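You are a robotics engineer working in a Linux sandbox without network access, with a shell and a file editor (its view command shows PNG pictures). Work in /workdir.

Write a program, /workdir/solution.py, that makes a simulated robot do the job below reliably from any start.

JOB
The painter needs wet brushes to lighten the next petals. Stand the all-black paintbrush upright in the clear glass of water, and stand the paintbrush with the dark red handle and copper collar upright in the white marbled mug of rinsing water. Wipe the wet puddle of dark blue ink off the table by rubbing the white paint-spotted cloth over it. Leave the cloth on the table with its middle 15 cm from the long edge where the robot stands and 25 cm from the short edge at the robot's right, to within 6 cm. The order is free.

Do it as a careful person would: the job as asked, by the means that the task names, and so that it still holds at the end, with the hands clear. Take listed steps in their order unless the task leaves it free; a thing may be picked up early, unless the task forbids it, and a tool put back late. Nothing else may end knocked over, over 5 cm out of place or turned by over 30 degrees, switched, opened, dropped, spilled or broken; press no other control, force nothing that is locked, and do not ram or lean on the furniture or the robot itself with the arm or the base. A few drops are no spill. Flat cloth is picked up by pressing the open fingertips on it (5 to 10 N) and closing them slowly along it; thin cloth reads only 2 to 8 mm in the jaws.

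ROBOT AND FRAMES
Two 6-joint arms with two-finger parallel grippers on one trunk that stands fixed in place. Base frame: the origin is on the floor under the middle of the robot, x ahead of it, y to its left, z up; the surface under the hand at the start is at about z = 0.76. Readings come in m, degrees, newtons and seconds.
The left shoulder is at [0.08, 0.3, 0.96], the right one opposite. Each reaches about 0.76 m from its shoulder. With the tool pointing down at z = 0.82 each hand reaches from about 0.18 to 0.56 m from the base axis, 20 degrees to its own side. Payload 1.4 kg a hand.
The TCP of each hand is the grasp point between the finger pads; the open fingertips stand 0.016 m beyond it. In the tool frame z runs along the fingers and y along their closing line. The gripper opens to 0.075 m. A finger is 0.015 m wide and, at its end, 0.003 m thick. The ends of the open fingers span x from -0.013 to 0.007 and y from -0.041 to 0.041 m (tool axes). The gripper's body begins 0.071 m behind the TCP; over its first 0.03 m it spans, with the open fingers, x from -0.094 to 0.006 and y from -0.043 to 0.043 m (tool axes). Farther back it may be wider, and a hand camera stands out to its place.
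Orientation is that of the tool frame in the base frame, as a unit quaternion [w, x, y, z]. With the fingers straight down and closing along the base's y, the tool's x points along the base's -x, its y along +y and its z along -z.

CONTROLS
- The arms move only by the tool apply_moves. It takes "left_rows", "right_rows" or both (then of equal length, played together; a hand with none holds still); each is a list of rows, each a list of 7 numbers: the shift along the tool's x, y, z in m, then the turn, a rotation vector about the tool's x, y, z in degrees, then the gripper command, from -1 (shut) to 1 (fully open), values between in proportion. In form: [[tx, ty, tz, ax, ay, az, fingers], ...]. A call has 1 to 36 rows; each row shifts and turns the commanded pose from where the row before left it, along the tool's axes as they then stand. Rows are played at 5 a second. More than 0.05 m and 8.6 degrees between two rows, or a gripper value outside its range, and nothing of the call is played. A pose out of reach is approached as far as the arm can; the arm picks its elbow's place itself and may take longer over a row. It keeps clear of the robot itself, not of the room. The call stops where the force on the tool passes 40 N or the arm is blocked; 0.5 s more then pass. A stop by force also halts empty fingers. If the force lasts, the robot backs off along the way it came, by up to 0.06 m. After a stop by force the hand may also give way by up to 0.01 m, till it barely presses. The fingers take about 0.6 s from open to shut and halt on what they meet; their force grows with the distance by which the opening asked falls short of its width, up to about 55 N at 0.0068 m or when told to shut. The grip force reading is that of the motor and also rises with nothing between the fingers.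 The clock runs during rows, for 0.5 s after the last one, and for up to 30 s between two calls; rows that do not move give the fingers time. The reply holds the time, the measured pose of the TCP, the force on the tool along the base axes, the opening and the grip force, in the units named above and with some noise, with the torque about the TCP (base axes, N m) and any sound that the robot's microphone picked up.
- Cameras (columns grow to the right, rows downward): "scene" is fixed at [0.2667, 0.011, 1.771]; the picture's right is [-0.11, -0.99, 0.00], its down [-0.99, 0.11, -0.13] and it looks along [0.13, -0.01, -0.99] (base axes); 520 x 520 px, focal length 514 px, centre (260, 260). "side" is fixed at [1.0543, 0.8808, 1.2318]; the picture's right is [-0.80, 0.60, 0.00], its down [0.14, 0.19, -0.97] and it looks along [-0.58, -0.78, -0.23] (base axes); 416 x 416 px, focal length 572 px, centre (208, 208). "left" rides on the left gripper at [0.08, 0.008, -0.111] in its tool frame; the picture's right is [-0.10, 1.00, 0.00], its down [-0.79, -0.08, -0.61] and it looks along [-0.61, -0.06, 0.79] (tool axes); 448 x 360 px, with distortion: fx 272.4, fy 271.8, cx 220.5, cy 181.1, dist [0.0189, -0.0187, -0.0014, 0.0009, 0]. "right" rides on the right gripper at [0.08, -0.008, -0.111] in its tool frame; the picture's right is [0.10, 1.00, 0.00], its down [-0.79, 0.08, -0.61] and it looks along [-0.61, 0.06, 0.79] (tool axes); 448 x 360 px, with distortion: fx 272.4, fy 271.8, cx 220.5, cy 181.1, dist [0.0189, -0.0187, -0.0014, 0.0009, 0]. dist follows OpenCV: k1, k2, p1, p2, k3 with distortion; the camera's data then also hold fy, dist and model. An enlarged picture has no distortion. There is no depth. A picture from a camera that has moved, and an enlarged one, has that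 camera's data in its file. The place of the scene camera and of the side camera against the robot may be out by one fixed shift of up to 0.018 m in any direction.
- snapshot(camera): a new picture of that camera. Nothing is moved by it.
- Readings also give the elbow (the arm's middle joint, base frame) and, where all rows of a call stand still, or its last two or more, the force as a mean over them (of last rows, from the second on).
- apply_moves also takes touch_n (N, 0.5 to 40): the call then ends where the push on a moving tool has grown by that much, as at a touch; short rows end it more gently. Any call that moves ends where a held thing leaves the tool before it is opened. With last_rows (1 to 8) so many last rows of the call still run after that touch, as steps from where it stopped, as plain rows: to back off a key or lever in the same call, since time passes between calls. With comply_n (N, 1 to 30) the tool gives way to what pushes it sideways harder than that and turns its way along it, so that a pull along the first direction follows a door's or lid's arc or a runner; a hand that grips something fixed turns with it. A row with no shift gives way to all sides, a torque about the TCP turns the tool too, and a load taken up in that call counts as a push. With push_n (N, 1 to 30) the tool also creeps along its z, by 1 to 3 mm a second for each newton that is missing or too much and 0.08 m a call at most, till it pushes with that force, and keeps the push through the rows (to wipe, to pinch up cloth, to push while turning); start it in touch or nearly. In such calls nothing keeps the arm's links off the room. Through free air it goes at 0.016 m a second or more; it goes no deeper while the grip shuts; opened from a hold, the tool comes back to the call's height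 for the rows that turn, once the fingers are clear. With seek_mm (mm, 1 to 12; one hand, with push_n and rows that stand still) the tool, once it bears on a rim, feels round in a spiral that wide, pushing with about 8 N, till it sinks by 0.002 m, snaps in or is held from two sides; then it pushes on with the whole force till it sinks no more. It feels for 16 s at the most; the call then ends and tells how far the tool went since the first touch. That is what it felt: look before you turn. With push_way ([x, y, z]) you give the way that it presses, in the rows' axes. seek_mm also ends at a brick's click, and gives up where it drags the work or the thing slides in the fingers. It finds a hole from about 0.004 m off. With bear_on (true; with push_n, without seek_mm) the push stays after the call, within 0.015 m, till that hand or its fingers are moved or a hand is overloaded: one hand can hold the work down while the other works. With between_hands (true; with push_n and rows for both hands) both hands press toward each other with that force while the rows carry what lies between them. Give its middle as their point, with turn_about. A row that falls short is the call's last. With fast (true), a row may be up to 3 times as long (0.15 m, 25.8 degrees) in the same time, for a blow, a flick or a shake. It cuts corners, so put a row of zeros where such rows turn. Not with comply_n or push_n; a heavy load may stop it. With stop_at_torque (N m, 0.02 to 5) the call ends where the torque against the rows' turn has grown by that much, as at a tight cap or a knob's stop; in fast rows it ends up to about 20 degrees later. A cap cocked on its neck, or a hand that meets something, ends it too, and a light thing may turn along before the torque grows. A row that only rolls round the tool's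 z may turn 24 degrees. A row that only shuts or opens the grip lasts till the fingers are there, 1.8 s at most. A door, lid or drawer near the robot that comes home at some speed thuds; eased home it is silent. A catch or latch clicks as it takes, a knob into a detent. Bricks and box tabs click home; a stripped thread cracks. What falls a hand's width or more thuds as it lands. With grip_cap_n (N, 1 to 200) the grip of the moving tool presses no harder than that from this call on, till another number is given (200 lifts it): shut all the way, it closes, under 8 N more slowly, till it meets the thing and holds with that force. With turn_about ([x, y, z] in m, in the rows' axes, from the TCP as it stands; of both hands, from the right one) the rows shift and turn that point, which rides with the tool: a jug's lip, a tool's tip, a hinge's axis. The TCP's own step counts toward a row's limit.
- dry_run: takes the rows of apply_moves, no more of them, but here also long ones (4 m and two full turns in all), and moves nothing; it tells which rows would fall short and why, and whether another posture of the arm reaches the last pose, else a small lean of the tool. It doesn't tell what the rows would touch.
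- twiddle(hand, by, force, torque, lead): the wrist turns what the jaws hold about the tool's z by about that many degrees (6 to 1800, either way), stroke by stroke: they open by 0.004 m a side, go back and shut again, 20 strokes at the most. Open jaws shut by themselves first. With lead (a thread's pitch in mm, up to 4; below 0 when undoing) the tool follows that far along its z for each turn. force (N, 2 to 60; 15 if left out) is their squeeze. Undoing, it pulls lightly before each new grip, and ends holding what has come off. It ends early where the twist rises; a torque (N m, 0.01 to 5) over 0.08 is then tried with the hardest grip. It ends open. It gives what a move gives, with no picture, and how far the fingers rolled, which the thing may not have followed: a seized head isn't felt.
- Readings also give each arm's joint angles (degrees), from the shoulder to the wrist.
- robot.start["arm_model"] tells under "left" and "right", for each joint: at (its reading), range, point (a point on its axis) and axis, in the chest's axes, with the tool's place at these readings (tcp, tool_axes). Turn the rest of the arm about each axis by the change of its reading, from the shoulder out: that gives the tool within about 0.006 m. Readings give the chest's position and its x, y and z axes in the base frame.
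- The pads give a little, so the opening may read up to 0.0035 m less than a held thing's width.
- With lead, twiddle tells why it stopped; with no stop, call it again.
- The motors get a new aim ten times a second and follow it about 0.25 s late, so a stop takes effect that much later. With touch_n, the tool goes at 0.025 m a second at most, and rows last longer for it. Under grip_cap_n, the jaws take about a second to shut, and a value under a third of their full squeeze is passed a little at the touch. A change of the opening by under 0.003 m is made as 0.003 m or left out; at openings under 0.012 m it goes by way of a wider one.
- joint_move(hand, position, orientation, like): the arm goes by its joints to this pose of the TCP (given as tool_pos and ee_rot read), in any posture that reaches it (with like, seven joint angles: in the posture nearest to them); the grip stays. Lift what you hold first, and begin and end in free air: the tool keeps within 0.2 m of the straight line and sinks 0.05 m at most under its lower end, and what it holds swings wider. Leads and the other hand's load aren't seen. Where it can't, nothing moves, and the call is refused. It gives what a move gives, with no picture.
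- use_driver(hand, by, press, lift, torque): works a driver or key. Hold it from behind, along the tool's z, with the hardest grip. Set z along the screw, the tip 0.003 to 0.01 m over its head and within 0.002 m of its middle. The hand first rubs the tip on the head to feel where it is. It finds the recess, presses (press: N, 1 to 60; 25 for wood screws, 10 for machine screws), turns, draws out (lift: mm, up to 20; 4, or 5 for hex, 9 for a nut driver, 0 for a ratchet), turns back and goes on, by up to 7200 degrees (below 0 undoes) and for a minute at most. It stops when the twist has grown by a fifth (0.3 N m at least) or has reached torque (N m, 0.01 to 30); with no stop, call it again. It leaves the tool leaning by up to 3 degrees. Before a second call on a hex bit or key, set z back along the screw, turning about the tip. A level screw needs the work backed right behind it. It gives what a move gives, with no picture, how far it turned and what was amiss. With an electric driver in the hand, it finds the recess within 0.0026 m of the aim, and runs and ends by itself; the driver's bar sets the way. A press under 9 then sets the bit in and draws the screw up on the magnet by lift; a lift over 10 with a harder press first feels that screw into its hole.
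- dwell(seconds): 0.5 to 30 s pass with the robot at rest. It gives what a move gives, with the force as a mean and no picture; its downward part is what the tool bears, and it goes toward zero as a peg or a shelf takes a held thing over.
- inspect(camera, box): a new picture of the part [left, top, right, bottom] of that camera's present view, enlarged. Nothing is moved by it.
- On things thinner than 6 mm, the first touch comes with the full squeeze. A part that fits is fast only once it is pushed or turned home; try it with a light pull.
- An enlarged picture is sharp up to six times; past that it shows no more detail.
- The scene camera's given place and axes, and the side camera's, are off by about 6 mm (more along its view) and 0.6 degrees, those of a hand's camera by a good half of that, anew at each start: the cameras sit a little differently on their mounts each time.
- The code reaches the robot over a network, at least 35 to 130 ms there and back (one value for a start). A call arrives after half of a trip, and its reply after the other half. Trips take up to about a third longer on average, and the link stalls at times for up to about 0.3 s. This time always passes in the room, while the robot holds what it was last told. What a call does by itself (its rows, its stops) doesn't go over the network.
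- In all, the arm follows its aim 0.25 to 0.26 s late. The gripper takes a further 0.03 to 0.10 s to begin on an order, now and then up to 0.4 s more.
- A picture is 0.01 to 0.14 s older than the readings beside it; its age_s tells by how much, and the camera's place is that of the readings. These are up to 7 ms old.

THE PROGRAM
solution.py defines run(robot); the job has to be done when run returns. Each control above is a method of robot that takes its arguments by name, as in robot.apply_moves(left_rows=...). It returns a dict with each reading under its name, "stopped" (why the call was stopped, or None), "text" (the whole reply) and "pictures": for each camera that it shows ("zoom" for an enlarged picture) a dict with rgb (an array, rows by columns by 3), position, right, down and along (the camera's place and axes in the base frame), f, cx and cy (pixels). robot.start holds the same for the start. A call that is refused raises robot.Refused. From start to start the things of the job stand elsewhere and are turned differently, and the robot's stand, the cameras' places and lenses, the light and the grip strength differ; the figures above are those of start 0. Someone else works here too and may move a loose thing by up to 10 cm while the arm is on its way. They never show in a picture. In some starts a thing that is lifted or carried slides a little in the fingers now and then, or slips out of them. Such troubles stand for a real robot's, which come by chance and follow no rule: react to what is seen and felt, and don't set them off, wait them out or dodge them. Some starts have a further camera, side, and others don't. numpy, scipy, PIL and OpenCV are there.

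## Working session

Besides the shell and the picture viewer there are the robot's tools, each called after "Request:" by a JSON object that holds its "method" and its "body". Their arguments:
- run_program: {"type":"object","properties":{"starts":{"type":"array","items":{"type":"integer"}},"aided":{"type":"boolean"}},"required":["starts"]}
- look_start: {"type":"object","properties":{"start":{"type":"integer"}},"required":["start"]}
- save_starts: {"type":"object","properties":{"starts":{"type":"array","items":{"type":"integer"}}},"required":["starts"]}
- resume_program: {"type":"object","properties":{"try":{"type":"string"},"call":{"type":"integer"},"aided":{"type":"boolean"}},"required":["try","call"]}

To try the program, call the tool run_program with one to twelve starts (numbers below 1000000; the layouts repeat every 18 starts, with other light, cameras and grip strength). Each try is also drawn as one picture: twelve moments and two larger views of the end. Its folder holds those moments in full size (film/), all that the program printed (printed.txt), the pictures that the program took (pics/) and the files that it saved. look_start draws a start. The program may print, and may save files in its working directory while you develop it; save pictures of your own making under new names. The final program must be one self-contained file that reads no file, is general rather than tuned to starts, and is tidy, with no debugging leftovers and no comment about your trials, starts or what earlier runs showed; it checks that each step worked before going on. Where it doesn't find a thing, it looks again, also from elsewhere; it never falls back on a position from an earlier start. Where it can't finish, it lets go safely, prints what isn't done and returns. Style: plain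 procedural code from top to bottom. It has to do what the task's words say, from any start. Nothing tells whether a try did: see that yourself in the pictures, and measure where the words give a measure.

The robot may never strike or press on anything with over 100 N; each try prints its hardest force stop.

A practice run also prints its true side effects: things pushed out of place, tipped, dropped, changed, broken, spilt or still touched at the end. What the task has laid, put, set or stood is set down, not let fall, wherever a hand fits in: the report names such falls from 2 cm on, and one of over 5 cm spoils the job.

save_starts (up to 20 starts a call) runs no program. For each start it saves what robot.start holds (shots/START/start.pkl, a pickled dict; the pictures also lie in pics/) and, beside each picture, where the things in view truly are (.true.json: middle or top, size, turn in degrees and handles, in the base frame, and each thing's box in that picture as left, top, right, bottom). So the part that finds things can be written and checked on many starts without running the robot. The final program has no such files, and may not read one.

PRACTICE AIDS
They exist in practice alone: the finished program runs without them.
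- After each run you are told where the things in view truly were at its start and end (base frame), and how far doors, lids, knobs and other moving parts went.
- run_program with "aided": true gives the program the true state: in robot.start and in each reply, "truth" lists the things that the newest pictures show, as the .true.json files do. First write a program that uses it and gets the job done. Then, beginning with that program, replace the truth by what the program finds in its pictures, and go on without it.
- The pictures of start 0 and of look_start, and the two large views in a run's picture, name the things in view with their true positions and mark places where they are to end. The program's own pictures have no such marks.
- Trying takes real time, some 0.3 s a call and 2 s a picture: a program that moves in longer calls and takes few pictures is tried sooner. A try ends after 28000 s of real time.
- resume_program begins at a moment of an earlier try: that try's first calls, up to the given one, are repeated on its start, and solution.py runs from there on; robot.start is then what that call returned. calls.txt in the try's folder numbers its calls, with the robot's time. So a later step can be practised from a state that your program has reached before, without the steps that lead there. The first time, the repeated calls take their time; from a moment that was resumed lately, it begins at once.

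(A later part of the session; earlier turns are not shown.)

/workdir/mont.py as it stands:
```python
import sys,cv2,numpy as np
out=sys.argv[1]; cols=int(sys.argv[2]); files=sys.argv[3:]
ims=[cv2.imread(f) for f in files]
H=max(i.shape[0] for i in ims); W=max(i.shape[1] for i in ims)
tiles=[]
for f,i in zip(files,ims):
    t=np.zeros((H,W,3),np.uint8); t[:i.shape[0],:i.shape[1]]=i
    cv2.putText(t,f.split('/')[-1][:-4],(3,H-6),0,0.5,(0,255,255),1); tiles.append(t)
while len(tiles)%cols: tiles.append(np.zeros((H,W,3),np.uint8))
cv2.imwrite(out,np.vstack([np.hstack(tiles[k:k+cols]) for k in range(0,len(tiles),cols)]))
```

```bash
cd /workdir; cat > devlib.py <<'E'
import numpy as np, cv2, pickle
from scipy.spatial.transform import Rotation as Rot
np.set_printoptions(precision=4,suppress=True,linewidth=200)
SH={'left':np.array([0.06,0.3,0.96]),'right':np.array([0.06,-0.3,0.96])}
SG={'left':1,'right':-1}
L1,L2,L3,LT,OX=0.264,0.2522,0.0738,0.1665,0.0440
LO=np.array([-148,-88,16,-88,2,-118.]); HI=np.array([173,118,175,88,178,118.])
Q0=np.array([0,0,13.75,-13.75,90,0])
def ik(hand,P,R):
    x,z=R[...,0],R[...,2]
    W=P-LT*z-OX*x-SH[hand]
    az=np.arctan2(W[...,1],W[...,0]); r=np.hypot(W[...,0],W[...,1])-0.02
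    e=np.stack([np.cos(az),np.sin(az),0*az],-1); n=np.stack([-np.sin(az),np.cos(az),0*az],-1)
    ze=(z*e).sum(-1); zn=(z*n).sum(-1)
    ph=np.arctan2(-z[...,2],ze)
    a=r-L3*np.cos(ph); b=W[...,2]+L3*np.sin(ph)
    D=np.hypot(a,b)
    bend=np.arccos(np.clip((D*D-L1*L1-L2*L2)/(2*L1*L2),-1,1))
    up=np.arctan2(b,a)+np.arctan2(L2*np.sin(bend),L1+L2*np.cos(bend))
    a5=e*np.sin(ph)[...,None]; a5[...,2]+=np.cos(ph)
    y0=np.cross(z,-a5)
    roll=np.arctan2((x*y0).sum(-1),(x*-a5).sum(-1))
    s=SG[hand]
    q=np.degrees(np.stack([-s*az,np.pi/2-up,bend,ph+up-bend,s*np.arcsin(np.clip(zn,-1,1)),-s*roll],-1))+Q0
    q[...,3]=(q[...,3]+180)%360-180
    return q
def fk(hand,q):
    s=SG[hand]; t=np.radians(q-Q0)
    az=-s*t[...,0]; up=np.pi/2-t[...,1]; fo=up-t[...,2]; ph=t[...,3]-fo; yw=s*t[...,4]; roll=-s*t[...,5]
    e=np.stack([np.cos(az),np.sin(az),0*az],-1); n=np.stack([-np.sin(az),np.cos(az),0*az],-1); Z=np.array([0,0,1.])
    c=lambda v:np.cos(v)[...,None]; si=lambda v:np.sin(v)[...,None]
    u=e*c(ph)-Z*si(ph); x0=-(e*si(ph)+Z*c(ph))
    z=u*c(yw)+n*si(yw); x=x0*c(roll)+np.cross(z,x0)*si(roll)
    W=SH[hand]+0.02*e+L1*(e*c(up)+Z*si(up))+L2*(e*c(fo)+Z*si(fo))+L3*u
    return W+LT*z+OX*x,np.stack([x,np.cross(z,x),z],-1)
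S={}
def meas(hand):
    r=S['r']; w,x,y,z=r[hand+'_ee_rot']
    return np.array(r[hand+'_tool_pos']),Rot.from_quat([x,y,z,w]).as_matrix()
def init(robot):
    S['robot']=robot; S['r']=robot.start; S['cmd']={h:meas(h) for h in SH}; S['g']={h:1.0 for h in SH}; S['n']=0
def log(tag,hand):
    r=S['r']; P,R=meas(hand); Pc,Rc=S['cmd'][hand]
    print(f"{tag}: t={r['clock']} P={P} err(mm)={np.round((P-Pc)*1000,1)} rot={np.round(Rot.from_matrix(R@Rc.T).as_rotvec(degrees=True),1)} F={r[hand+'_ft_force']} w={r[hand+'_grip_width']} gf={r[hand+'_finger_force']} q={r[hand+'_joint angles']} stop={r['stopped']}", [ (k,v) for k,v in r.items() if not k.startswith(('left','right','chest','clock','text','truth','pictures','stopped'))])
def play(hand,poses,grip=None,step=0.03,turn=7.5,tag='',still=0,**kw):
    P,R=S['cmd'][hand]; rows=[]; ends=[]
    if grip is not None: S['g'][hand]=grip
    g=S['g'][hand]
    for P1,R1 in poses:
        rv=Rot.from_matrix(R.T@R1).as_rotvec()
        n=max(1,int(np.ceil(max(np.linalg.norm(P1-P)/step,np.degrees(np.linalg.norm(rv))/turn)-1e-6)))
        dP=(P1-P)/n; dR=Rot.from_rotvec(rv/n).as_matrix()
        for k in range(n):
            rows.append([float(v) for v in (*(R.T@dP),*np.degrees(rv/n),g)]); P=P+dP; R=R@dR; ends.append((P,R))
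    for k in range(still): rows.append([0,0,0,0,0,0,g]); ends.append((P,R))
    for k in range(0,len(rows),36):
        r=S['robot'].apply_moves(**{hand+'_rows':rows[k:k+36]},**kw); S['r']=r
        S['cmd'][hand]=ends[min(k+36,len(rows))-1]
        if r['stopped']:
            log(tag,hand); S['cmd'][hand]=meas(hand); return r
    log(tag,hand)
    return r
def jpath(hand,P,R,**kw):
    q0=ik(hand,*S['cmd'][hand]); q1=ik(hand,P,R)
    qs=q0+(q1-q0)*np.linspace(0,1,200)[:,None]; Ps,Rs=fk(hand,qs)
    d=np.linalg.norm(np.diff(Ps,axis=0),axis=1).max()*199/0.035; a=Rot.from_matrix(Rs[1:]@Rs[:-1].transpose(0,2,1)).magnitude().max()*199/np.radians(7.5)
    n=int(max(d,a))+1
    Ps,Rs=fk(hand,q0+(q1-q0)*np.linspace(0,1,n+1)[1:,None])
    return play(hand,list(zip(Ps,Rs)),step=0.05,turn=8.5,**kw)
def proj(p,P):
    d=np.asarray(P)-p['position']; w=d@p['along']
    return np.stack([p['cx']+p['f']*(d@p['right'])/w, p['cy']+p.get('fy',p['f'])*(d@p['down'])/w],-1)
def zoom(cam,P,half):
    p=S['robot'].start['pictures'][cam]; c=proj(p,P); h=half*p['f']/np.linalg.norm(P-p['position']); n=p['rgb'].shape[0]
    c=np.clip(c,h,n-h)
    r=S['robot'].inspect(camera=cam,box=[int(c[0]-h),int(c[1]-h),int(c[0]+h),int(c[1]+h)]); S['truth']=r.get('truth'); return r['pictures']['zoom']
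def snap(cam):
    r=S['robot'].snapshot(camera=cam); S['truth']=r.get('truth'); return r['pictures'][cam]
def tr(name,lst=None):
    for t in (lst or S['truth']):
        if t['name']==name: return t
def graspR(d,a,dl=0):
    d=Rot.from_euler('z',dl,degrees=True).apply(d)
    dn=np.array([0,0,-1.]); a=np.radians(a)
    z=dn*np.cos(a)+d*np.sin(a); x=(d*np.cos(a)-dn*np.sin(a))
    return np.stack([x,np.cross(z,x),z],1)
UP=np.array([0,0,1.])
E
cat > exp1.py <<'E'
def run(robot):
    init(robot); T=robot.start['truth']; h='right'
    for b,c,L,a,dl in(('black round brush','water glass',0.21,10,-10),('dark red round brush','marbled mug',0.177,10,-20)):
        t=tr(b,T); end=np.array(t['centre'])-[t['size'][2]/2,0,0]
        G=end+[0.05,0,0]; R=graspR(np.array([1.,0,0]),a,dl)
        P=G-R@np.array([-0.003,0,0.0125])
        print('q',ik(h,P,R))
        play(h,[(S['cmd'][h][0]+0.05*UP,S['cmd'][h][1])],tag='up')
        jpath(h,P+0.12*UP,R,grip=0.1,tag='above')
        snap(h); snap('scene')
        play(h,[(P+0.03*UP,R)],tag='near')
        snap(h); zoom('side',P,0.12)
        play(h,[(P-0.02*UP,R)],tag='touch',touch_n=3,step=0.005)
        snap(h); zoom('side',P,0.08)
        play(h,[],grip=-1,still=6,tag='close',grip_cap_n=25)
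        snap(h); print(tr(b))
        play(h,[(P+0.10*UP,R)],tag='lift')
        snap(h); zoom('side',P+0.1*UP,0.14); snap('scene'); print(tr(b)); print(meas(h))
        cc=np.array(tr(c,T)['centre'])
        if 'mug' in c: y=np.radians(tr(c,T)['yaw']); cc[:2]-=0.016*np.array([np.cos(y),np.sin(y)])
        az=np.arctan2(*(cc-SH[h])[1::-1])
        Ri=Rot.from_euler('z',az).as_matrix()@Rot.from_euler('y',a,degrees=True).as_matrix()@np.array([[0,0,-1],[0,1,0],[1,0,0]]).T
        tipt=R.T@(G-P)+(L-0.05)*np.array([np.cos(np.radians(a)),0,np.sin(np.radians(a))])
        Pi=np.array([cc[0],cc[1],0.89])-Ri@tipt
        print('q',ik(h,Pi,Ri))
        play(h,[(P+0.25*UP,R)],tag='lift2')
        jpath(h,Pi+0.04*UP,Ri,tag='over')
        play(h,[(Pi,Ri)],tag='hover')
        snap(h); zoom('scene',cc+0.08*UP,0.15); zoom('side',cc+0.1*UP,0.18); print(tr(b)); print(meas(h), 'tip read',meas(h)[0]+meas(h)[1]@tipt)
        play(h,[(Pi-0.105*UP,Ri)],tag='insert',touch_n=4,step=0.005)
        zoom('side',cc+0.1*UP,0.18); print(tr(b)); print(meas(h))
        play(h,[],grip=0,still=6,tag='open')
        play(h,[(S['cmd'][h][0]-0.06*Ri[:,2],Ri),(S['cmd'][h][0]-0.1*Ri[:,2]+0.15*UP,Ri)],tag='back')
        zoom('side',cc+0.1*UP,0.18); print(tr(b)); snap('scene')
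E
cat devlib.py exp1.py > solution.py; python3 -c "
from devlib import *
q=np.array([20,30,90,40,70,100.]); print(ik('right',*fk('right',q)),ik('left',*fk('left',q)))"
```

```text
[ 20.  30.  90.  40.  70. 100.] [ 20.  30.  90.  40.  70. 100.]
```

Request:
{"method": "run_program", "body": {"starts": [1], "aided": true}}

```text
start 1: the program ran to its end; ended at 63 s after 56 calls; force stops 0; side effects: none; picture: runs/003_start1/film.png
truly, at the start (base frame, m): black round brush middle [0.326, 0.07, 0.764], turned -90.0 degrees; water glass middle [0.552, -0.212, 0.806], turned -65.0 degrees; dark red round brush middle [0.371, 0.0, 0.764], turned -90.0 degrees; marbled mug middle [0.604, 0.023, 0.807], turned -80.0 degrees; blotting cloth middle [0.363, -0.272, 0.763], its own corners [[0.271, -0.193, 0.763], [0.284, -0.36, 0.763], [0.45, -0.349, 0.766], [0.438, -0.183, 0.763]], 100% lying open; white table top [0.725, 0.25, 0.76], turned -90.0 degrees; sap green paint pan middle [0.558, 0.276, 0.766], turned -101.0 degrees; burnt sienna paint pan middle [0.551, 0.238, 0.766], turned -101.0 degrees; turquoise paint pan middle [0.566, 0.314, 0.766], turned -101.0 degrees; blue grey paint pan middle [0.544, 0.2, 0.766], turned -101.0 degrees; ultramarine paint pan middle [0.573, 0.351, 0.766], turned -101.0 degrees; folding palette middle [0.574, 0.253, 0.766], turned -101.0 degrees; lamp black paint pan middle [0.537, 0.162, 0.766], turned -101.0 degrees; orange paint pan middle [0.597, 0.269, 0.766], turned -101.0 degrees; scarlet paint pan middle [0.59, 0.231, 0.766], turned -101.0 degrees; yellow ochre paint pan middle [0.604, 0.306, 0.766], turned -101.0 degrees
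truly, at the end (base frame, m): black round brush middle [0.579, -0.235, 0.858], turned 143.0 degrees; water glass middle [0.552, -0.212, 0.806], turned -65.0 degrees; dark red round brush middle [0.347, -0.044, 0.764], turned -127.0 degrees; marbled mug middle [0.604, 0.023, 0.807], turned -80.0 degrees; blotting cloth middle [0.363, -0.272, 0.763], its own corners [[0.271, -0.193, 0.763], [0.284, -0.36, 0.763], [0.45, -0.349, 0.766], [0.438, -0.183, 0.763]], 100% lying open; white table top [0.725, 0.25, 0.76], turned -90.0 degrees; sap green paint pan middle [0.558, 0.276, 0.766], turned -101.0 degrees; burnt sienna paint pan middle [0.551, 0.238, 0.766], turned -101.0 degrees; turquoise paint pan middle [0.566, 0.314, 0.766], turned -101.0 degrees; blue grey paint pan middle [0.544, 0.2, 0.766], turned -101.0 degrees; ultramarine paint pan middle [0.573, 0.351, 0.766], turned -101.0 degrees; folding palette middle [0.574, 0.253, 0.766], turned -101.0 degrees; lamp black paint pan middle [0.537, 0.162, 0.766], turned -101.0 degrees; orange paint pan middle [0.597, 0.269, 0.766], turned -101.0 degrees; scarlet paint pan middle [0.59, 0.231, 0.766], turned -101.0 degrees; yellow ochre paint pan middle [0.604, 0.306, 0.766], turned -101.0 degrees
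truly, parts that move: brush tuft turns from 0 (shut) to 75 (open) degrees: -0 at the start, -16.3 to 0.1 on the way, 0.1 at the end; brush tuft turns from 0 (shut) to 75 (open) degrees: -0 at the start, -0 to -0 on the way, -0 at the end; brush tuft turns from 0 (shut) to 75 (open) degrees: 0 at the start, 0 to 0 on the way, 0 at the end
rr(mm)=[-1.7 -3.2 -3.9] rot=[-0.8  0.2  0.3] F=[0.5, -1.2, -2.9] w=0.0 gf=45.6 q=[57.7, 28.1, 0.0, 96.6, 53.9, 99.9, -102.9] stop=None []
{'name': 'dark red round brush', 'centre': [0.347, -0.044, 0.764], 'size': [0.008, 0.008, 0.177], 'yaw': -127.0, 'tilt': 89, 'foot_top_z': [0.758, 0.769]}
(array([ 0.3315, -0.0035,  0.8729]), array([[ 0.9278, -0.3373,  0.1593],
       [-0.3298, -0.9413, -0.072 ],
       [ 0.1743,  0.0143, -0.9846]]))
q [ 32.0429  31.6788  91.3794 -23.0582  90.      -0.    ]
lift2: t=47.6 P=[ 0.3315 -0.0019  1.0309] err(mm)=[-1.7 -1.6  4.1] rot=[ 0.4 -0.4  0.5] F=[-2.8, -6.9, -3.4] w=0.0 gf=45.4 q=[57.8, 24.9, 0.0, 64.9, 87.4, 99.9, -102.9] stop=None []
over: t=52.6 P=[0.5859 0.0341 1.0692] err(mm)=[-4.4  2.2 13. ] rot=[-0.2 -1.2  0.6] F=[2.9, 3.0, 3.4] w=0.0 gf=45.0 q=[32.5, 28.0, 0.0, 85.5, -14.4, 89.9, -0.8] stop=None []
hover: t=53.5 P=[0.5873 0.0346 1.0291] err(mm)=[-3.   2.7 12.9] rot=[-0.2 -1.2  0.6] F=[-1.8, 0.2, 2.7] w=0.0 gf=45.5 q=[32.5, 30.5, 0.0, 91.0, -22.4, 90.0, -0.8] stop=None []
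{'name': 'dark red round brush', 'centre': [0.347, -0.044, 0.764], 'size': [0.008, 0.008, 0.177], 'yaw': -127.0, 'tilt': 89, 'foot_top_z': [0.758, 0.769]}
(array([0.5873, 0.0346, 1.0291]), array([[-0.1259, -0.5389,  0.8329],
       [-0.097 ,  0.8422,  0.5303],
       [-0.9873, -0.014 , -0.1583]])) tip read [0.6007 0.0411 0.9031]
insert: t=58.4 P=[0.5888 0.0349 0.9295] err(mm)=[-1.5  3.  18.3] rot=[-0.8 -0.1  0.6] F=[1.7, 1.7, 1.2] w=0.0 gf=45.1 q=[32.4, 40.4, 0.0, 98.4, -38.5, 89.9, -0.8] stop=stopped in row 20 (right hand): the force on the tool changed by as much as was asked; the commanded pose now lies on the row's line, as far along as the tool got []
{'name': 'dark red round brush', 'centre': [0.347, -0.044, 0.764], 'size': [0.008, 0.008, 0.177], 'yaw': -127.0, 'tilt': 89, 'foot_top_z': [0.758, 0.769]}
(array([0.5888, 0.0349, 0.9295]), array([[-0.1444, -0.5393,  0.8296],
       [-0.1082,  0.842 ,  0.5285],
       [-0.9836, -0.0134, -0.18  ]]))
open: t=60.5 P=[0.5887 0.0351 0.93  ] err(mm)=[-0.1  0.2  0.5] rot=[ 0.1 -0.1  0.1] F=[2.4, 2.2, -1.2] w=0.038 gf=0.1 q=[32.4, 40.4, 0.0, 98.4, -38.5, 89.9, -0.8] stop=None []
back: t=62.6 P=[ 0.5059 -0.0188  1.0942] err(mm)=[ 0.6 -1.5 -2.7] rot=[0.1 0.1 0.2] F=[0.5, 0.2, -3.1] w=0.038 gf=0.1 q=[32.2, 6.4, 0.0, 107.0, -13.3, 90.0, 0.2] stop=None []
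{'name': 'dark red round brush', 'centre': [0.347, -0.044, 0.764], 'size': [0.008, 0.008, 0.177], 'yaw': -127.0, 'tilt': 89, 'foot_top_z': [0.758, 0.769]}
```

```bash
cd /workdir; ls runs; grep -v '^ *\[\|^(array' runs/003_start1/printed.txt | head -32 | cut -c1-330; ls runs/003_start1/pics/*.png | xargs -n1 basename | tr '\n' ' '; python3 mont.py tmp/a.png 4 $(ls runs/003_start1/pics/*.png | grep -v '/000' | head -16);  python3 mont.py tmp/b.png 4 $(ls runs/003_start1/pics/*.png | grep -v '/000' | tail -n +17 | head -12)
```

```text
002_start0
003_start1
q [  68.3716   43.5692   95.1      39.2953   99.7927 -101.8028]
up: t=1.0 P=[ 0.3959 -0.303   0.9288] err(mm)=[-1.4 -0.7 -6. ] rot=[-0.   0.9 -0. ] F=[0.4, -0.5, -2.1] w=0.0749 gf=0.1 q=[-0.3, 25.3, 0.0, 85.4, 70.0, 90.3, -0.4] stop=None []
above: t=6.2 P=[0.2821 0.069  0.8999] err(mm)=[-0.7 -0.9  3.1] rot=[ 0.4  0.2 -0.6] F=[-0.5, -4.0, -0.4] w=0.041 gf=0.0 q=[68.3, 32.2, 0.0, 83.6, 62.0, 99.5, -101.3] stop=None []
near: t=7.5 P=[0.2827 0.0723 0.8124] err(mm)=[-0.1  2.4  5.6] rot=[ 0.7  0.  -0.4] F=[-0.2, -0.8, 2.7] w=0.041 gf=0.0 q=[68.4, 39.6, 0.0, 92.9, 45.0, 99.5, -101.3] stop=None []
touch: t=9.7 P=[0.2811 0.0726 0.7847] err(mm)=[-1.7  2.7 27.9] rot=[ 0.5  0.2 -0.4] F=[0.1, -0.3, 0.2] w=0.041 gf=0.1 q=[68.6, 42.8, 0.0, 94.3, 40.6, 99.6, -101.1] stop=stopped in row 8 (right hand): the force on the tool changed by as much as was asked; the commanded pose now lies on the row's line, as far along as the tool got
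close: t=13.3 P=[0.2817 0.0731 0.785 ] err(mm)=[0.6 0.5 0.3] rot=[ 0.1 -0.   0.1] F=[-0.8, 0.5, 0.4] w=0.0076 gf=23.2 q=[68.6, 42.8, 0.0, 94.3, 40.5, 99.6, -101.2] stop=None []
{'name': 'black round brush', 'centre': [0.325, 0.05, 0.765], 'size': [0.009, 0.009, 0.188], 'yaw': -103.0, 'tilt': 90, 'foot_top_z': [0.759, 0.77]}
lift: t=14.7 P=[0.2817 0.0675 0.8674] err(mm)=[-1.1 -2.4 -9.4] rot=[-0.6  0.4 -0.2] F=[0.5, 2.1, -2.9] w=0.0076 gf=23.2 q=[68.3, 34.6, 0.0, 87.6, 56.5, 99.7, -101.6] stop=None []
{'name': 'black round brush', 'centre': [0.324, 0.047, 0.846], 'size': [0.009, 0.009, 0.188], 'yaw': -103.0, 'tilt': 90, 'foot_top_z': [0.84, 0.852]}
q [ 10.1408   0.4915 124.0966 -24.5881  90.      -0.    ]
lift2: t=16.5 P=[0.283  0.0689 1.0182] err(mm)=[ 0.2 -1.  -8.6] rot=[ 1.  -0.3  0.1] F=[-2.1, -6.0, -3.2] w=0.0076 gf=23.8 q=[68.2, 31.9, 0.0, 57.1, 87.9, 99.6, -102.0] stop=None []
over: t=22.1 P=[ 0.5407 -0.2124  1.071 ] err(mm)=[  1.3   1.9 -18.2] rot=[-0.2  0.4  0.4] F=[5.7, 1.9, 1.4] w=0.0076 gf=23.1 q=[10.3, -0.7, 0.0, 119.7, -18.6, 89.8, -0.2] stop=None []
hover: t=23.0 P=[ 0.5402 -0.2133  1.0394] err(mm)=[ 0.8  1.  -9.8] rot=[ 0.1 -0.5  0.4] F=[1.2, 0.5, 1.4] w=0.0076 gf=23.4 q=[10.1, 1.6, 0.0, 126.0, -28.1, 89.6, -0.1] stop=None []
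{'name': 'black round brush', 'centre': [0.548, -0.21, 0.993], 'size': [0.009, 0.009, 0.188], 'yaw': 120.0, 'tilt': 177, 'foot_top_z': [0.899, 1.087]}
insert: t=28.0 P=[ 0.5419 -0.2121  0.935 ] err(mm)=[ 2.5  2.2 -9.2] rot=[ 0.1 -0.5  0.4] F=[-1.0, -0.3, 2.3] w=0.0076 gf=23.4 q=[10.2, 17.4, 0.0, 136.6, -54.6, 89.7, -0.1] stop=None []
{'name': 'black round brush', 'centre': [0.549, -0.21, 0.89], 'size': [0.009, 0.009, 0.188], 'yaw': 120.0, 'tilt': 177, 'foot_top_z': [0.796, 0.984]}
open: t=30.0 P=[ 0.542  -0.2119  0.9352] err(mm)=[ 2.6  2.4 -9. ] rot=[ 0.1 -0.8  0.4] F=[0.0, 0.9, 2.4] w=0.0376 gf=0.0 q=[10.3, 17.5, 0.0, 136.8, -55.0, 89.7, -0.1] stop=None []
back: t=32.2 P=[ 0.4433 -0.2315  1.0927] err(mm)=[  0.9   0.1 -18.9] rot=[ 0.1 -0.1  0.4] F=[0.4, 0.8, -3.1] w=0.0376 gf=0.0 q=[9.8, -24.8, 0.0, 133.6, -8.9, 89.3, -0.1] stop=None []
{'name': 'black round brush', 'centre': [0.579, -0.235, 0.858], 'size': [0.009, 0.009, 0.188], 'yaw': 143.0, 'tilt': 139, 'foot_top_z': [0.784, 0.932]}
q [  57.6689   38.7778  104.0265   35.0391   99.767  -102.5154]
up: t=33.3 P=[ 0.4432 -0.2325  1.1447] err(mm)=[  0.8  -0.9 -16.9] rot=[ 0.2 -0.4  0.4] F=[-1.8, 1.2, -3.9] w=0.0376 gf=0.0 q=[9.6, -24.9, 0.0, 122.2, 2.3, 89.0, -0.1] stop=None []
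above: t=38.7 P=[ 0.3355 -0.0006  0.8856] err(mm)=[  2.3  -0.3 -11.2] rot=[ 1.  -0.1 -0.4] F=[-3.2, -5.8, -1.0] w=0.0418 gf=0.0 q=[57.2, 27.0, 0.0, 95.0, 55.0, 99.3, -102.7] stop=None []
near: t=40.0 P=[0.3366 0.0047 0.7993] err(mm)=[ 3.4  5.  -7.5] rot=[ 1.2 -0.2 -0.2] F=[-0.8, -1.0, 2.0] w=0.0418 gf=0.0 q=[57.4, 36.1, 0.0, 102.4, 38.3, 99.3, -102.4] stop=None []
touch: t=41.1 P=[0.3356 0.0024 0.7958] err(mm)=[ 2.4  2.7 39. ] rot=[ 0.6  0.1 -0.2] F=[2.3, 1.4, 0.5] w=0.0418 gf=0.0 q=[57.4, 36.5, 0.0, 102.6, 38.3, 99.3, -102.5] stop=stopped in row 2 (right hand): the force on the tool changed by as much as was asked; the commanded pose now lies on the row's line, as far along as the tool g
close: t=44.6 P=[ 0.3343 -0.0004  0.7941] err(mm)=[-1.3 -2.8 -1.7] rot=[-0.6  0.3  0.4] F=[-0.2, 0.2, -1.5] w=0.0 gf=45.5 q=[57.4, 36.5, 0.0, 103.0, 38.4, 99.4, -103.0] stop=None []
{'name': 'dark red round brush', 'centre': [0.347, -0.044, 0.764], 'size': [0.008, 0.008, 0.177], 'yaw': -127.0, 'tilt': 89, 'foot_top_z': [0.758, 0.769]}
lift: t=45.8 P=[ 0.3315 -0.0035  0.8729] err(mm)=[-1.7 -3.2 -3.9] rot=[-0.8  0.2  0.3] F=[0.5, -1.2, -2.9] w=0.0 gf=45.6 q=[57.7, 28.1, 0.0, 96.6, 53.9, 99.9, -102.9] stop=None []
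{'name': 'dark red round brush', 'centre': [0.347, -0.044, 0.764], 'size': [0.008, 0.008, 0.177], 'yaw': -127.0, 'tilt': 89, 'foot_top_z': [0.758, 0.769]}
q [ 32.0429  31.6788  91.3794 -23.0582  90.      -0.    ]
lift2: t=47.6 P=[ 0.3315 -0.0019  1.0309] err(mm)=[-1.7 -1.6  4.1] rot=[ 0.4 -0.4  0.5] F=[-2.8, -6.9, -3.4] w=0.0 gf=45.4 q=[57.8, 24.9, 0.0, 64.9, 87.4, 99.9, -102.9] stop=None []
over: t=52.6 P=[0.5859 0.0341 1.0692] err(mm)=[-4.4  2.2 13. ] rot=[-0.2 -1.2  0.6] F=[2.9, 3.0, 3.4] w=0.0 gf=45.0 q=[32.5, 28.0, 0.0, 85.5, -14.4, 89.9, -0.8] stop=None []
hover: t=53.5 P=[0.5873 0.0346 1.0291] err(mm)=[-3.   2.7 12.9] rot=[-0.2 -1.2  0.6] F=[-1.8, 0.2, 2.7] w=0.0 gf=45.5 q=[32.5, 30.5, 0.0, 91.0, -22.4, 90.0, -0.8] stop=None []
000_left.png 000_right.png 000_scene.png 000_side.png 004_right.png 005_scene.png 007_right.png 008_zoom.png 010_right.png 011_zoom.png 014_right.png 016_right.png 017_zoom.png 018_scene.png 023_right.png 024_zoom.png 025_zoom.png 028_zoom.png 031_zoom.png 032_scene.png 036_right.png 037_scene.png 039_right.png 040_zoom.png 042_right.png 043_zoom.png 046_right.png 048_right.png 049_zoom.png 050_scene.png 055_right.png 056_zoom.png 057_zoom.png 060_zoom.png 063_zoom.png 064_scene.png 
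```

View /workdir/tmp/a.png

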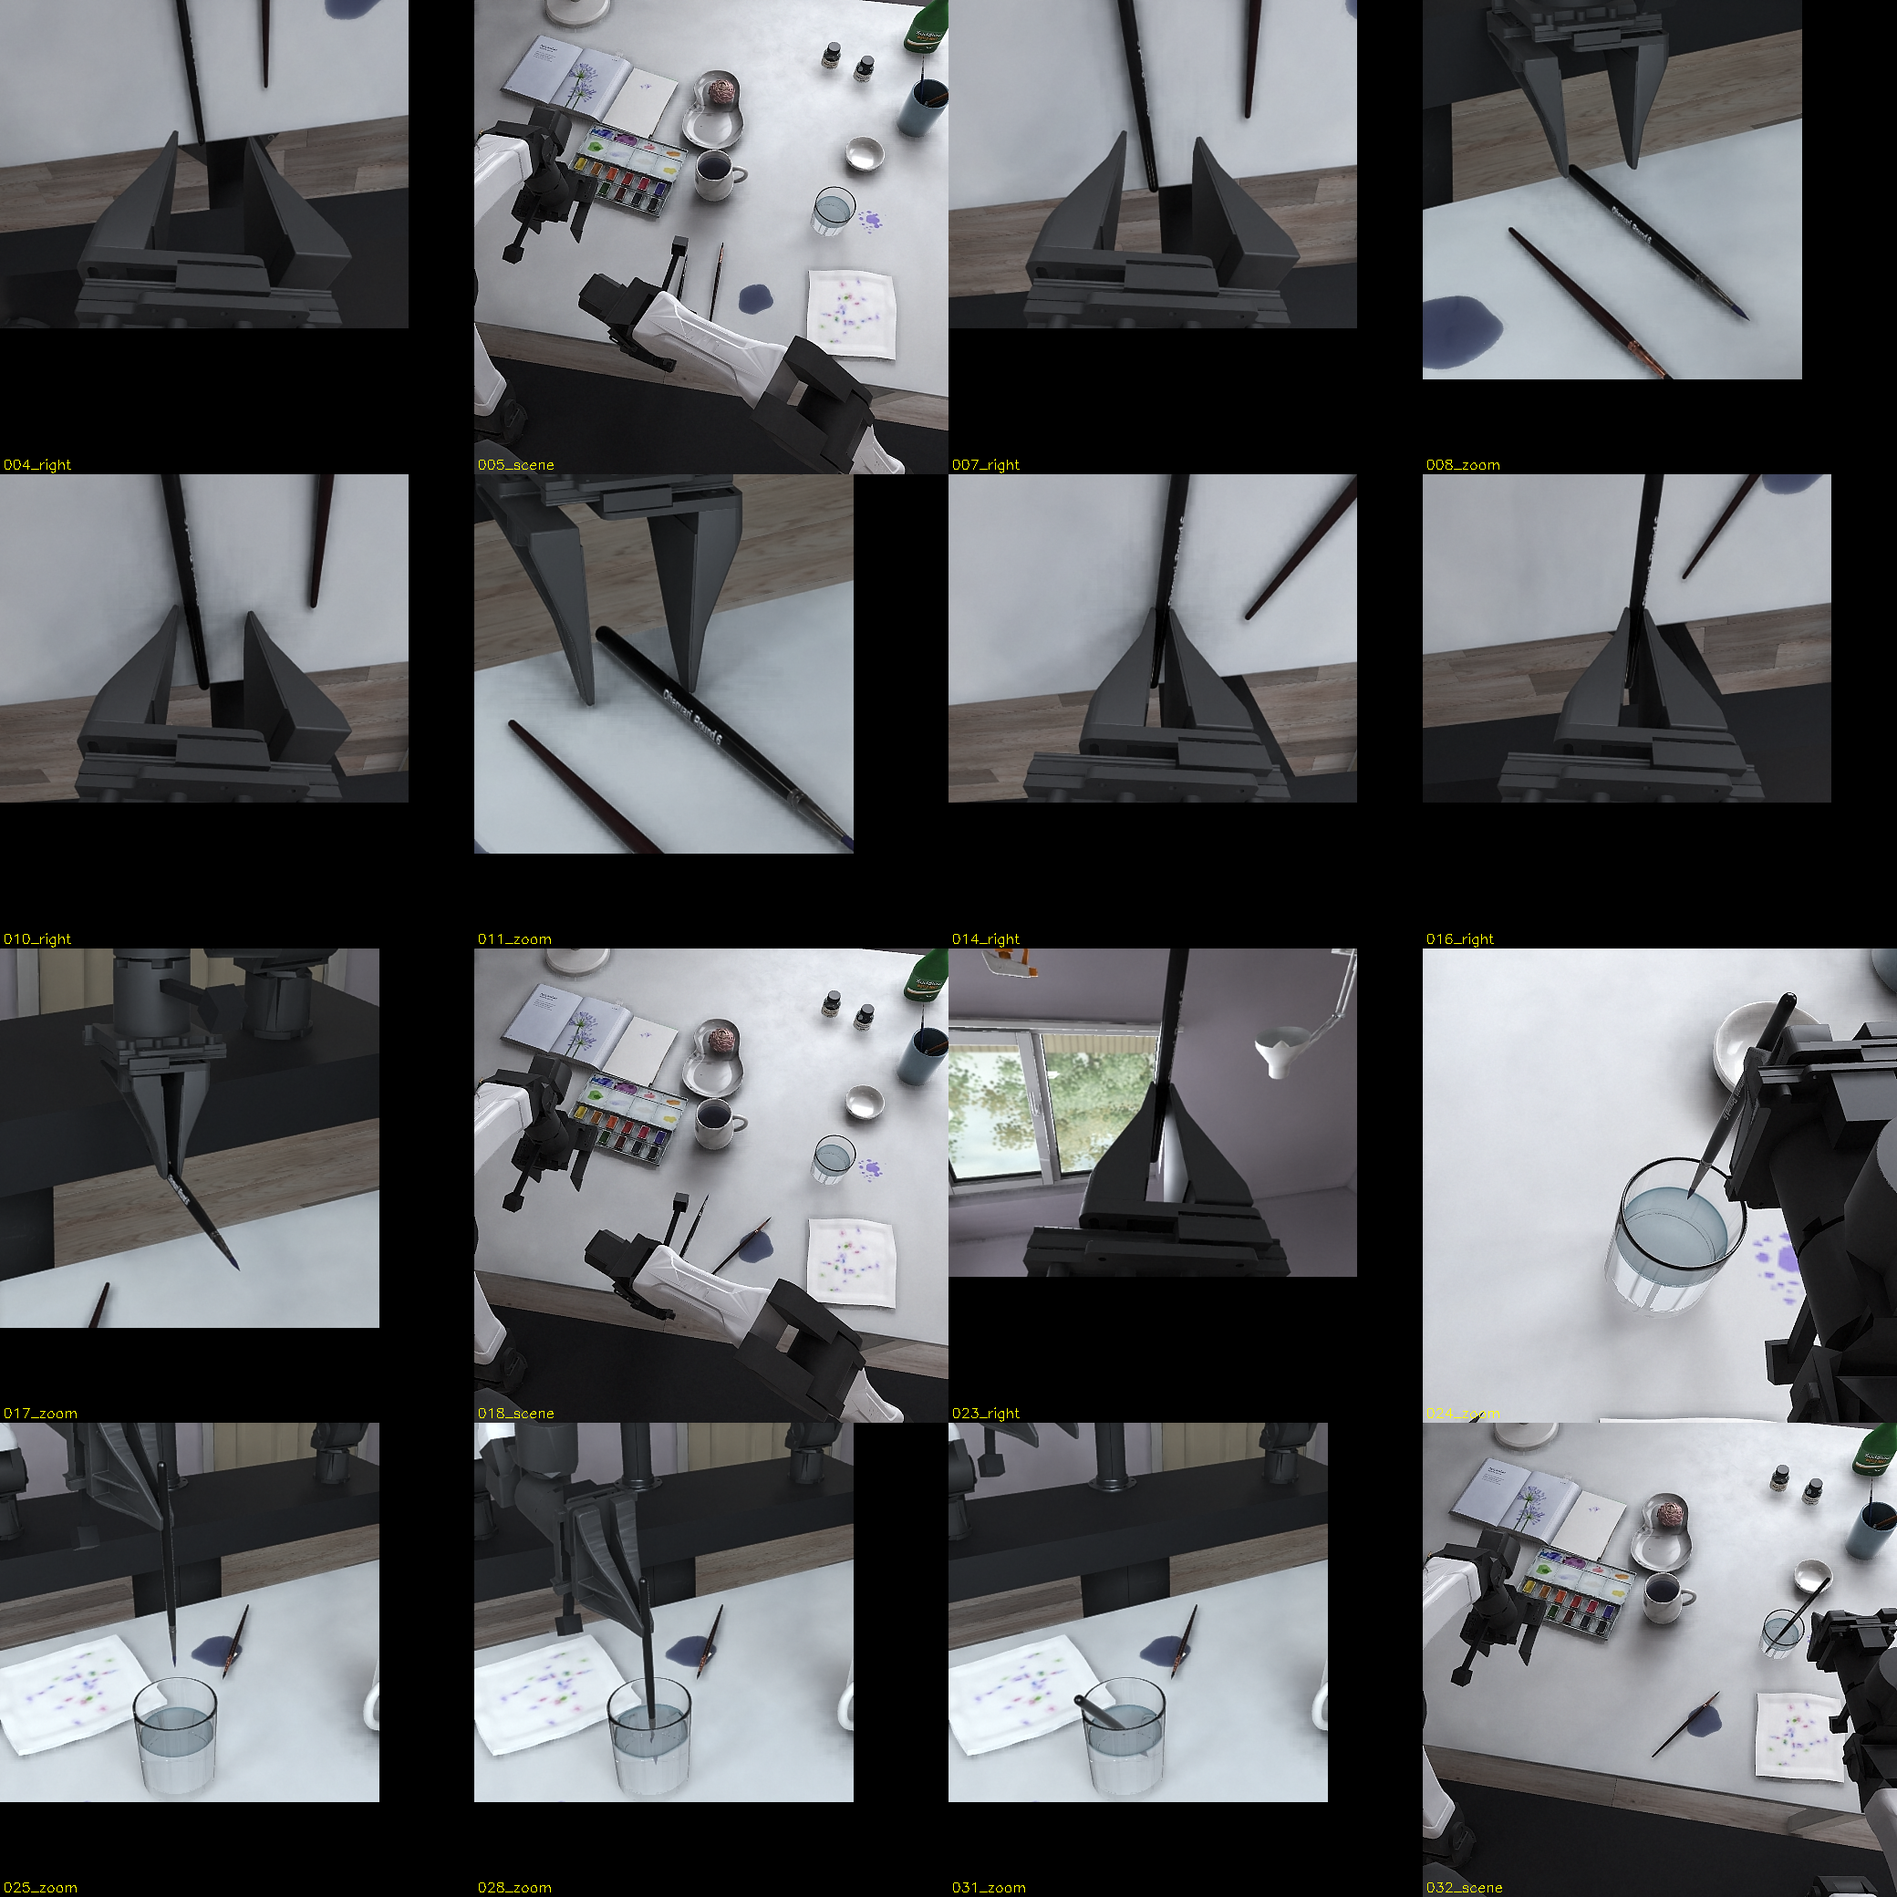

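```bash
cd /workdir; cat > exp2.py <<'E'
def sync(hand,P,R):
    q=ik(hand,P,R); r=S['robot'].joint_move(hand=hand,position=list(map(float,P)),orientation=[float(v) for v in np.roll(Rot.from_matrix(R).as_quat(),1)],like=[float(v) for v in np.insert(q,2,0)])
    S['r']=r; S['cmd'][hand]=(P,R); log('sync',hand)
def run(robot):
    init(robot); T=robot.start['truth']; h='right'
    c=np.array(tr('blotting cloth',T)['centre']); ink=c+[-0.005,0.187,0]
    R=graspR(np.array([0,-1.,0]),0)@np.eye(3)
    R=graspR(np.array([-1.,0,0]),0)
    P=np.array([c[0],c[1],0.776])
    play(h,[(P+0.11*UP,R),(P+0.025*UP,R)],tag='near')
    snap(h)
    play(h,[],still=12,push_n=6,tag='push')
    snap(h); zoom('side',P,0.15)
    z=meas(h)[0][2]
    rows=[[0,0,0,0,0,0,float(g)] for g in np.linspace(1,-1,13)[1:]]+[[0,0,0,0,0,0,-1]]*2
    S['r']=robot.apply_moves(right_rows=rows,push_n=6); S['g'][h]=-1; log('pinch',h)
    snap(h); zoom('side',P,0.15); print(tr('blotting cloth'))
    S['cmd'][h]=meas(h); P=meas(h)[0]
    play(h,[(P+0.02*UP,R)],tag='lift')
    snap(h); zoom('side',P,0.15); print(tr('blotting cloth'))
    Q=np.array([ink[0],ink[1]-0.06,P[2]+0.02])
    play(h,[(Q,R)],tag='to ink',step=0.015)
    snap(h); zoom('side',Q,0.15); print(tr('blotting cloth'))
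    play(h,[(Q-0.015*UP,R)],tag='down')
    Q=S['cmd'][h][0]
    play(h,[(Q+[0,0.07,0],R),(Q+[0,-0.08,0],R)],tag='rub',step=0.01,push_n=4)
    snap(h); zoom('side',ink,0.15); zoom('scene',ink,0.15); print(tr('blotting cloth'))
    play(h,[(Q+[0.02,-0.08,0],R),(Q+[0.02,0.07,0],R),(Q+[0.02,-0.08,0],R)],tag='rub',step=0.01,push_n=4)
    snap(h); zoom('side',ink,0.15); zoom('scene',ink,0.15); print(tr('blotting cloth'))
    P=meas(h)[0]
    play(h,[(S['cmd'][h][0]+0.02*UP,R)],tag='up')
    play(h,[(np.array([c[0],c[1],S['cmd'][h][0][2]]),R)],tag='home',step=0.015)
    play(h,[],grip=1,still=4,tag='open')
    play(h,[(S['cmd'][h][0]+0.15*UP,R)],tag='up')
    sync(h,np.array([0.3,-0.45,1.0]),R)
    zoom('side',ink,0.2); zoom('scene',(ink+c)/2,0.2); print(tr('blotting cloth'))
E
cat devlib.py exp2.py > solution.py
```

```text
(no output)
```

Request:
{"method": "run_program", "body": {"starts": [1], "aided": true}}

```text
start 1: the program ran to its end; ended at 39 s after 30 calls; force stops 0; side effects: none; picture: runs/004_start1/film.png
truly, at the start (base frame, m): black round brush middle [0.326, 0.07, 0.764], turned -90.0 degrees; water glass middle [0.552, -0.212, 0.806], turned -65.0 degrees; dark red round brush middle [0.371, 0.0, 0.764], turned -90.0 degrees; marbled mug middle [0.604, 0.023, 0.807], turned -80.0 degrees; blotting cloth middle [0.363, -0.272, 0.763], its own corners [[0.271, -0.193, 0.763], [0.284, -0.36, 0.763], [0.45, -0.349, 0.766], [0.438, -0.183, 0.763]], 100% lying open; white table top [0.725, 0.25, 0.76], turned -90.0 degrees; sap green paint pan middle [0.558, 0.276, 0.766], turned -101.0 degrees; burnt sienna paint pan middle [0.551, 0.238, 0.766], turned -101.0 degrees; turquoise paint pan middle [0.566, 0.314, 0.766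], turned -101.0 degrees; blue grey paint pan middle [0.544, 0.2, 0.766], turned -101.0 degrees; ultramarine paint pan middle [0.573, 0.351, 0.766], turned -101.0 degrees; folding palette middle [0.574, 0.253, 0.766], turned -101.0 degrees; lamp black paint pan middle [0.537, 0.162, 0.766], turned -101.0 degrees; orange paint pan middle [0.597, 0.269, 0.766], turned -101.0 degrees; scarlet paint pan middle [0.59, 0.231, 0.766], turned -101.0 degrees; yellow ochre paint pan middle [0.604, 0.306, 0.766], turned -101.0 degrees
truly, at the end (base frame, m): black round brush middle [0.326, 0.07, 0.764], turned -90.0 degrees; water glass middle [0.552, -0.212, 0.806], turned -65.0 degrees; dark red round brush middle [0.371, 0.0, 0.764], turned -90.0 degrees; marbled mug middle [0.604, 0.023, 0.807], turned -80.0 degrees; blotting cloth middle [0.358, -0.271, 0.765], its own corners [[0.273, -0.189, 0.763], [0.284, -0.356, 0.763], [0.447, -0.335, 0.765], [0.421, -0.186, 0.763]], 92% lying open; white table top [0.725, 0.25, 0.76], turned -90.0 degrees; sap green paint pan middle [0.558, 0.276, 0.766], turned -101.0 degrees; burnt sienna paint pan middle [0.551, 0.238, 0.766], turned -101.0 degrees; turquoise paint pan middle [0.566, 0.314, 0.766], turned -101.0 degrees; blue grey paint pan middle [0.544, 0.2, 0.766], turned -101.0 degrees; ultramarine paint pan middle [0.573, 0.351, 0.766], turned -101.0 degrees; folding palette middle [0.574, 0.253, 0.766], turned -101.0 degrees; lamp black paint pan middle [0.537, 0.162, 0.766], turned -101.0 degrees; orange paint pan middle [0.597, 0.269, 0.766], turned -101.0 degrees; scarlet paint pan middle [0.59, 0.231, 0.766], turned -101.0 degrees; yellow ochre paint pan middle [0.604, 0.306, 0.766], turned -101.0 degrees
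truly, parts that move: brush tuft turns from 0 (shut) to 75 (open) degrees: -0 at the start, -0 to -0 on the way, 0 at the end; brush tuft turns from 0 (shut) to 75 (open) degrees: 0 at the start, 0 to 0 on the way, 0 at the end; brush tuft turns from 0 (shut) to 75 (open) degrees: -0 at the start, -0 to -0 on the way, -0 at the end
 [[0.271, -0.083, 0.763], [0.31, -0.235, 0.763], [0.423, -0.213, 0.766], [0.429, -0.091, 0.763]], 'lies_open': 0.69}
down: t=19.4 P=[ 0.3559 -0.1447  0.7776] err(mm)=[-2.1  0.3 -4.1] rot=[0.5 0.3 0.1] F=[-2.4, -2.9, 6.6] w=0.0084 gf=21.9 q=[24.3, 36.2, 0.0, 105.6, 38.4, 89.5, 24.3] stop=None []
rub: t=24.4 P=[ 0.3631 -0.2031  0.776 ] err(mm)=[ 5.1 21.9 -5.7] rot=[ 4.7 -0.6 -0.5] F=[4.7, 5.0, 9.2] w=0.008 gf=21.0 q=[13.5, 32.8, 0.0, 112.1, 33.5, 85.6, 14.0] stop=None []
{'name': 'blotting cloth', 'centre': [0.362, -0.2, 0.766], 'corners': [[0.442, -0.254, 0.767], [0.42, -0.124, 0.763], [0.28, -0.13, 0.763], [0.315, -0.285, 0.763]], 'top_z': 0.791, 'own_corners': [[0.28, -0.13, 0.763], [0.315, -0.285, 0.763], [0.442, -0.254, 0.767], [0.42, -0.124, 0.763]], 'lies_open': 0.71}
rub: t=31.6 P=[ 0.3831 -0.2036  0.7761] err(mm)=[ 5.1 21.4 -5.6] rot=[ 4.6 -0.6 -0.5] F=[2.3, 3.4, 10.0] w=0.008 gf=20.5 q=[12.8, 36.0, 0.0, 106.3, 36.0, 85.7, 13.3] stop=None []
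{'name': 'blotting cloth', 'centre': [0.381, -0.201, 0.766], 'corners': [[0.462, -0.255, 0.767], [0.436, -0.123, 0.763], [0.297, -0.134, 0.763], [0.333, -0.285, 0.763]], 'top_z': 0.79, 'own_corners': [[0.297, -0.134, 0.763], [0.333, -0.285, 0.763], [0.462, -0.255, 0.767], [0.436, -0.123, 0.763]], 'lies_open': 0.71}
up: t=32.6 P=[ 0.3777 -0.2142  0.7785] err(mm)=[ -0.3  10.8 -23.2] rot=[ 2.1  0.5 -0.5] F=[4.0, 2.5, -0.7] w=0.0084 gf=21.3 q=[12.4, 35.6, 0.0, 106.4, 38.0, 87.9, 12.8] stop=None []
home: t=33.9 P=[ 0.3613 -0.2636  0.7781] err(mm)=[ -1.7   8.4 -23.6] rot=[ 1.7  0.7 -0.2] F=[6.2, 2.7, -0.3] w=0.0084 gf=21.3 q=[5.2, 32.0, 0.0, 113.0, 35.6, 88.3, 5.4] stop=None []
open: t=35.7 P=[ 0.3607 -0.2643  0.7803] err(mm)=[ -2.3   7.7 -21.4] rot=[1.6 0.5 0. ] F=[2.1, 1.1, 0.2] w=0.0749 gf=0.0 q=[5.1, 31.4, 0.0, 113.3, 35.6, 88.4, 5.1] stop=None []
up: t=37.3 P=[ 0.36   -0.2697  0.9232] err(mm)=[ -3.    2.3 -28.5] rot=[ 1.1  1.5 -0.1] F=[-0.6, 1.2, -2.1] w=0.0749 gf=0.0 q=[4.4, 18.4, 0.0, 96.3, 66.6, 88.8, 4.6] stop=None []
sync: t=38.4 P=[ 0.3006 -0.4499  0.9952] err(mm)=[ 0.6  0.1 -4.8] rot=[ 0.3  0.6 -0.3] F=[3.1, -1.0, -0.2] w=0.0749 gf=0.0 q=[-27.8, 11.5, 0.0, 88.5, 80.7, 90.1, -27.4] stop=None []
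{'name': 'blotting cloth', 'centre': [0.358, -0.271, 0.765], 'corners': [[0.447, -0.335, 0.765], [0.421, -0.186, 0.763], [0.273, -0.189, 0.763], [0.284, -0.356, 0.763]], 'top_z': 0.782, 'own_corners': [[0.273, -0.189, 0.763], [0.284, -0.356, 0.763], [0.447, -0.335, 0.765], [0.421, -0.186, 0.763]], 'lies_open': 0.92}
```

```bash
cd /workdir; head -9 runs/004_start1/printed.txt | cut -c1-420; cat > mont.py <<'E'
import sys,cv2,numpy as np
out=sys.argv[1]; cols=int(sys.argv[2]); W=int(sys.argv[3]); files=sys.argv[4:]
tiles=[]
for f in files:
    i=cv2.imread(f); s=W/max(i.shape[:2]); i=cv2.resize(i,None,fx=s,fy=s,interpolation=cv2.INTER_AREA)[:W,:W]
    t=np.zeros((W,W,3),np.uint8); t[:i.shape[0],:i.shape[1]]=i
    cv2.putText(t,f.split('/')[-1][:-4],(3,W-6),0,0.45,(0,255,255),1); tiles.append(t)
while len(tiles)%cols: tiles.append(np.zeros((W,W,3),np.uint8))
cv2.imwrite(out,np.vstack([np.hstack(tiles[k:k+cols]) for k in range(0,len(tiles),cols)]))
E
python3 mont.py tmp/a.png 5 320 $(ls runs/004_start1/pics/*.png | grep -v '/000' | tail -n +3)
```

```text
near: t=1.6 P=[ 0.365  -0.2729  0.8054] err(mm)=[ 2.  -0.9  4.4] rot=[-0.1 -0.8  0.3] F=[0.5, -0.8, 1.8] w=0.0749 gf=0.1 q=[4.6, 27.7, 0.0, 111.9, 39.7, 90.2, 4.3] stop=None []
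push: t=4.6 P=[ 0.3655 -0.2727  0.7781] err(mm)=[  2.5  -0.7 -22.9] rot=[-0.1 -0.8  0.2] F=[-0.9, -0.7, 7.3] w=0.0749 gf=0.0 q=[4.6, 31.5, 0.0, 113.6, 34.2, 90.2, 4.4] stop=None []
pinch: t=15.1 P=[ 0.3657 -0.275   0.7767] err(mm)=[  2.7  -3.  -24.3] rot=[-0.7 -0.6  0. ] F=[-1.3, -0.4, 9.7] w=0.0084 gf=22.1 q=[4.5, 31.8, 0.0, 113.4, 34.2, 90.8, 4.5] stop=None []
{'name': 'blotting cloth', 'centre': [0.364, -0.274, 0.767], 'corners': [[0.435, -0.338, 0.767], [0.419, -0.199, 0.763], [0.29, -0.198, 0.763], [0.311, -0.356, 0.763]], 'top_z': 0.787, 'own_corners': [[0.29, -0.198, 0.763], [0.311, -0.356, 0.763], [0.435, -0.338, 0.767], [0.419, -0.199, 0.763]], 'lies_open': 0.71}
lift: t=16.0 P=[ 0.3597 -0.274   0.7809] err(mm)=[ -6.    1.  -15.8] rot=[ 0.   1.1 -0.1] F=[-1.2, 0.9, -1.0] w=0.0084 gf=21.8 q=[4.2, 31.6, 0.0, 112.9, 36.7, 89.9, 4.4] stop=None []
{'name': 'blotting cloth', 'centre': [0.36, -0.273, 0.767], 'corners': [[0.433, -0.333, 0.766], [0.421, -0.201, 0.763], [0.283, -0.198, 0.763], [0.313, -0.357, 0.763]], 'top_z': 0.788, 'own_corners': [[0.283, -0.198, 0.763], [0.313, -0.357, 0.763], [0.433, -0.333, 0.766], [0.421, -0.201, 0.763]], 'lies_open': 0.71}
to ink: t=18.5 P=[ 0.3557 -0.1453  0.7861] err(mm)=[ -2.3  -0.3 -10.6] rot=[0.5 0.2 0.1] F=[-4.3, -2.9, 1.7] w=0.0084 gf=21.9 q=[24.3, 34.8, 0.0, 105.6, 39.5, 89.5, 24.2] stop=None []
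{'name': 'blotting cloth', 'centre': [0.356, -0.153, 0.768], 'corners': [[0.429, -0.091, 0.763], [0.271, -0.083, 0.763], [0.31, -0.235, 0.763], [0.423, -0.213, 0.766]], 'top_z': 0.79, 'own_corners': [[0.271, -0.083, 0.763], [0.31, -0.235, 0.763], [0.423, -0.213, 0.766], [0.429, -0.091, 0.763]], 'lies_open': 0.69}
down: t=19.4 P=[ 0.3559 -0.1447  0.7776] err(mm)=[-2.1  0.3 -4.1] rot=[0.5 0.3 0.1] F=[-2.4, -2.9, 6.6] w=0.0084 gf=21.9 q=[24.3, 36.2, 0.0, 105.6, 38.4, 89.5, 24.3] stop=None []
```

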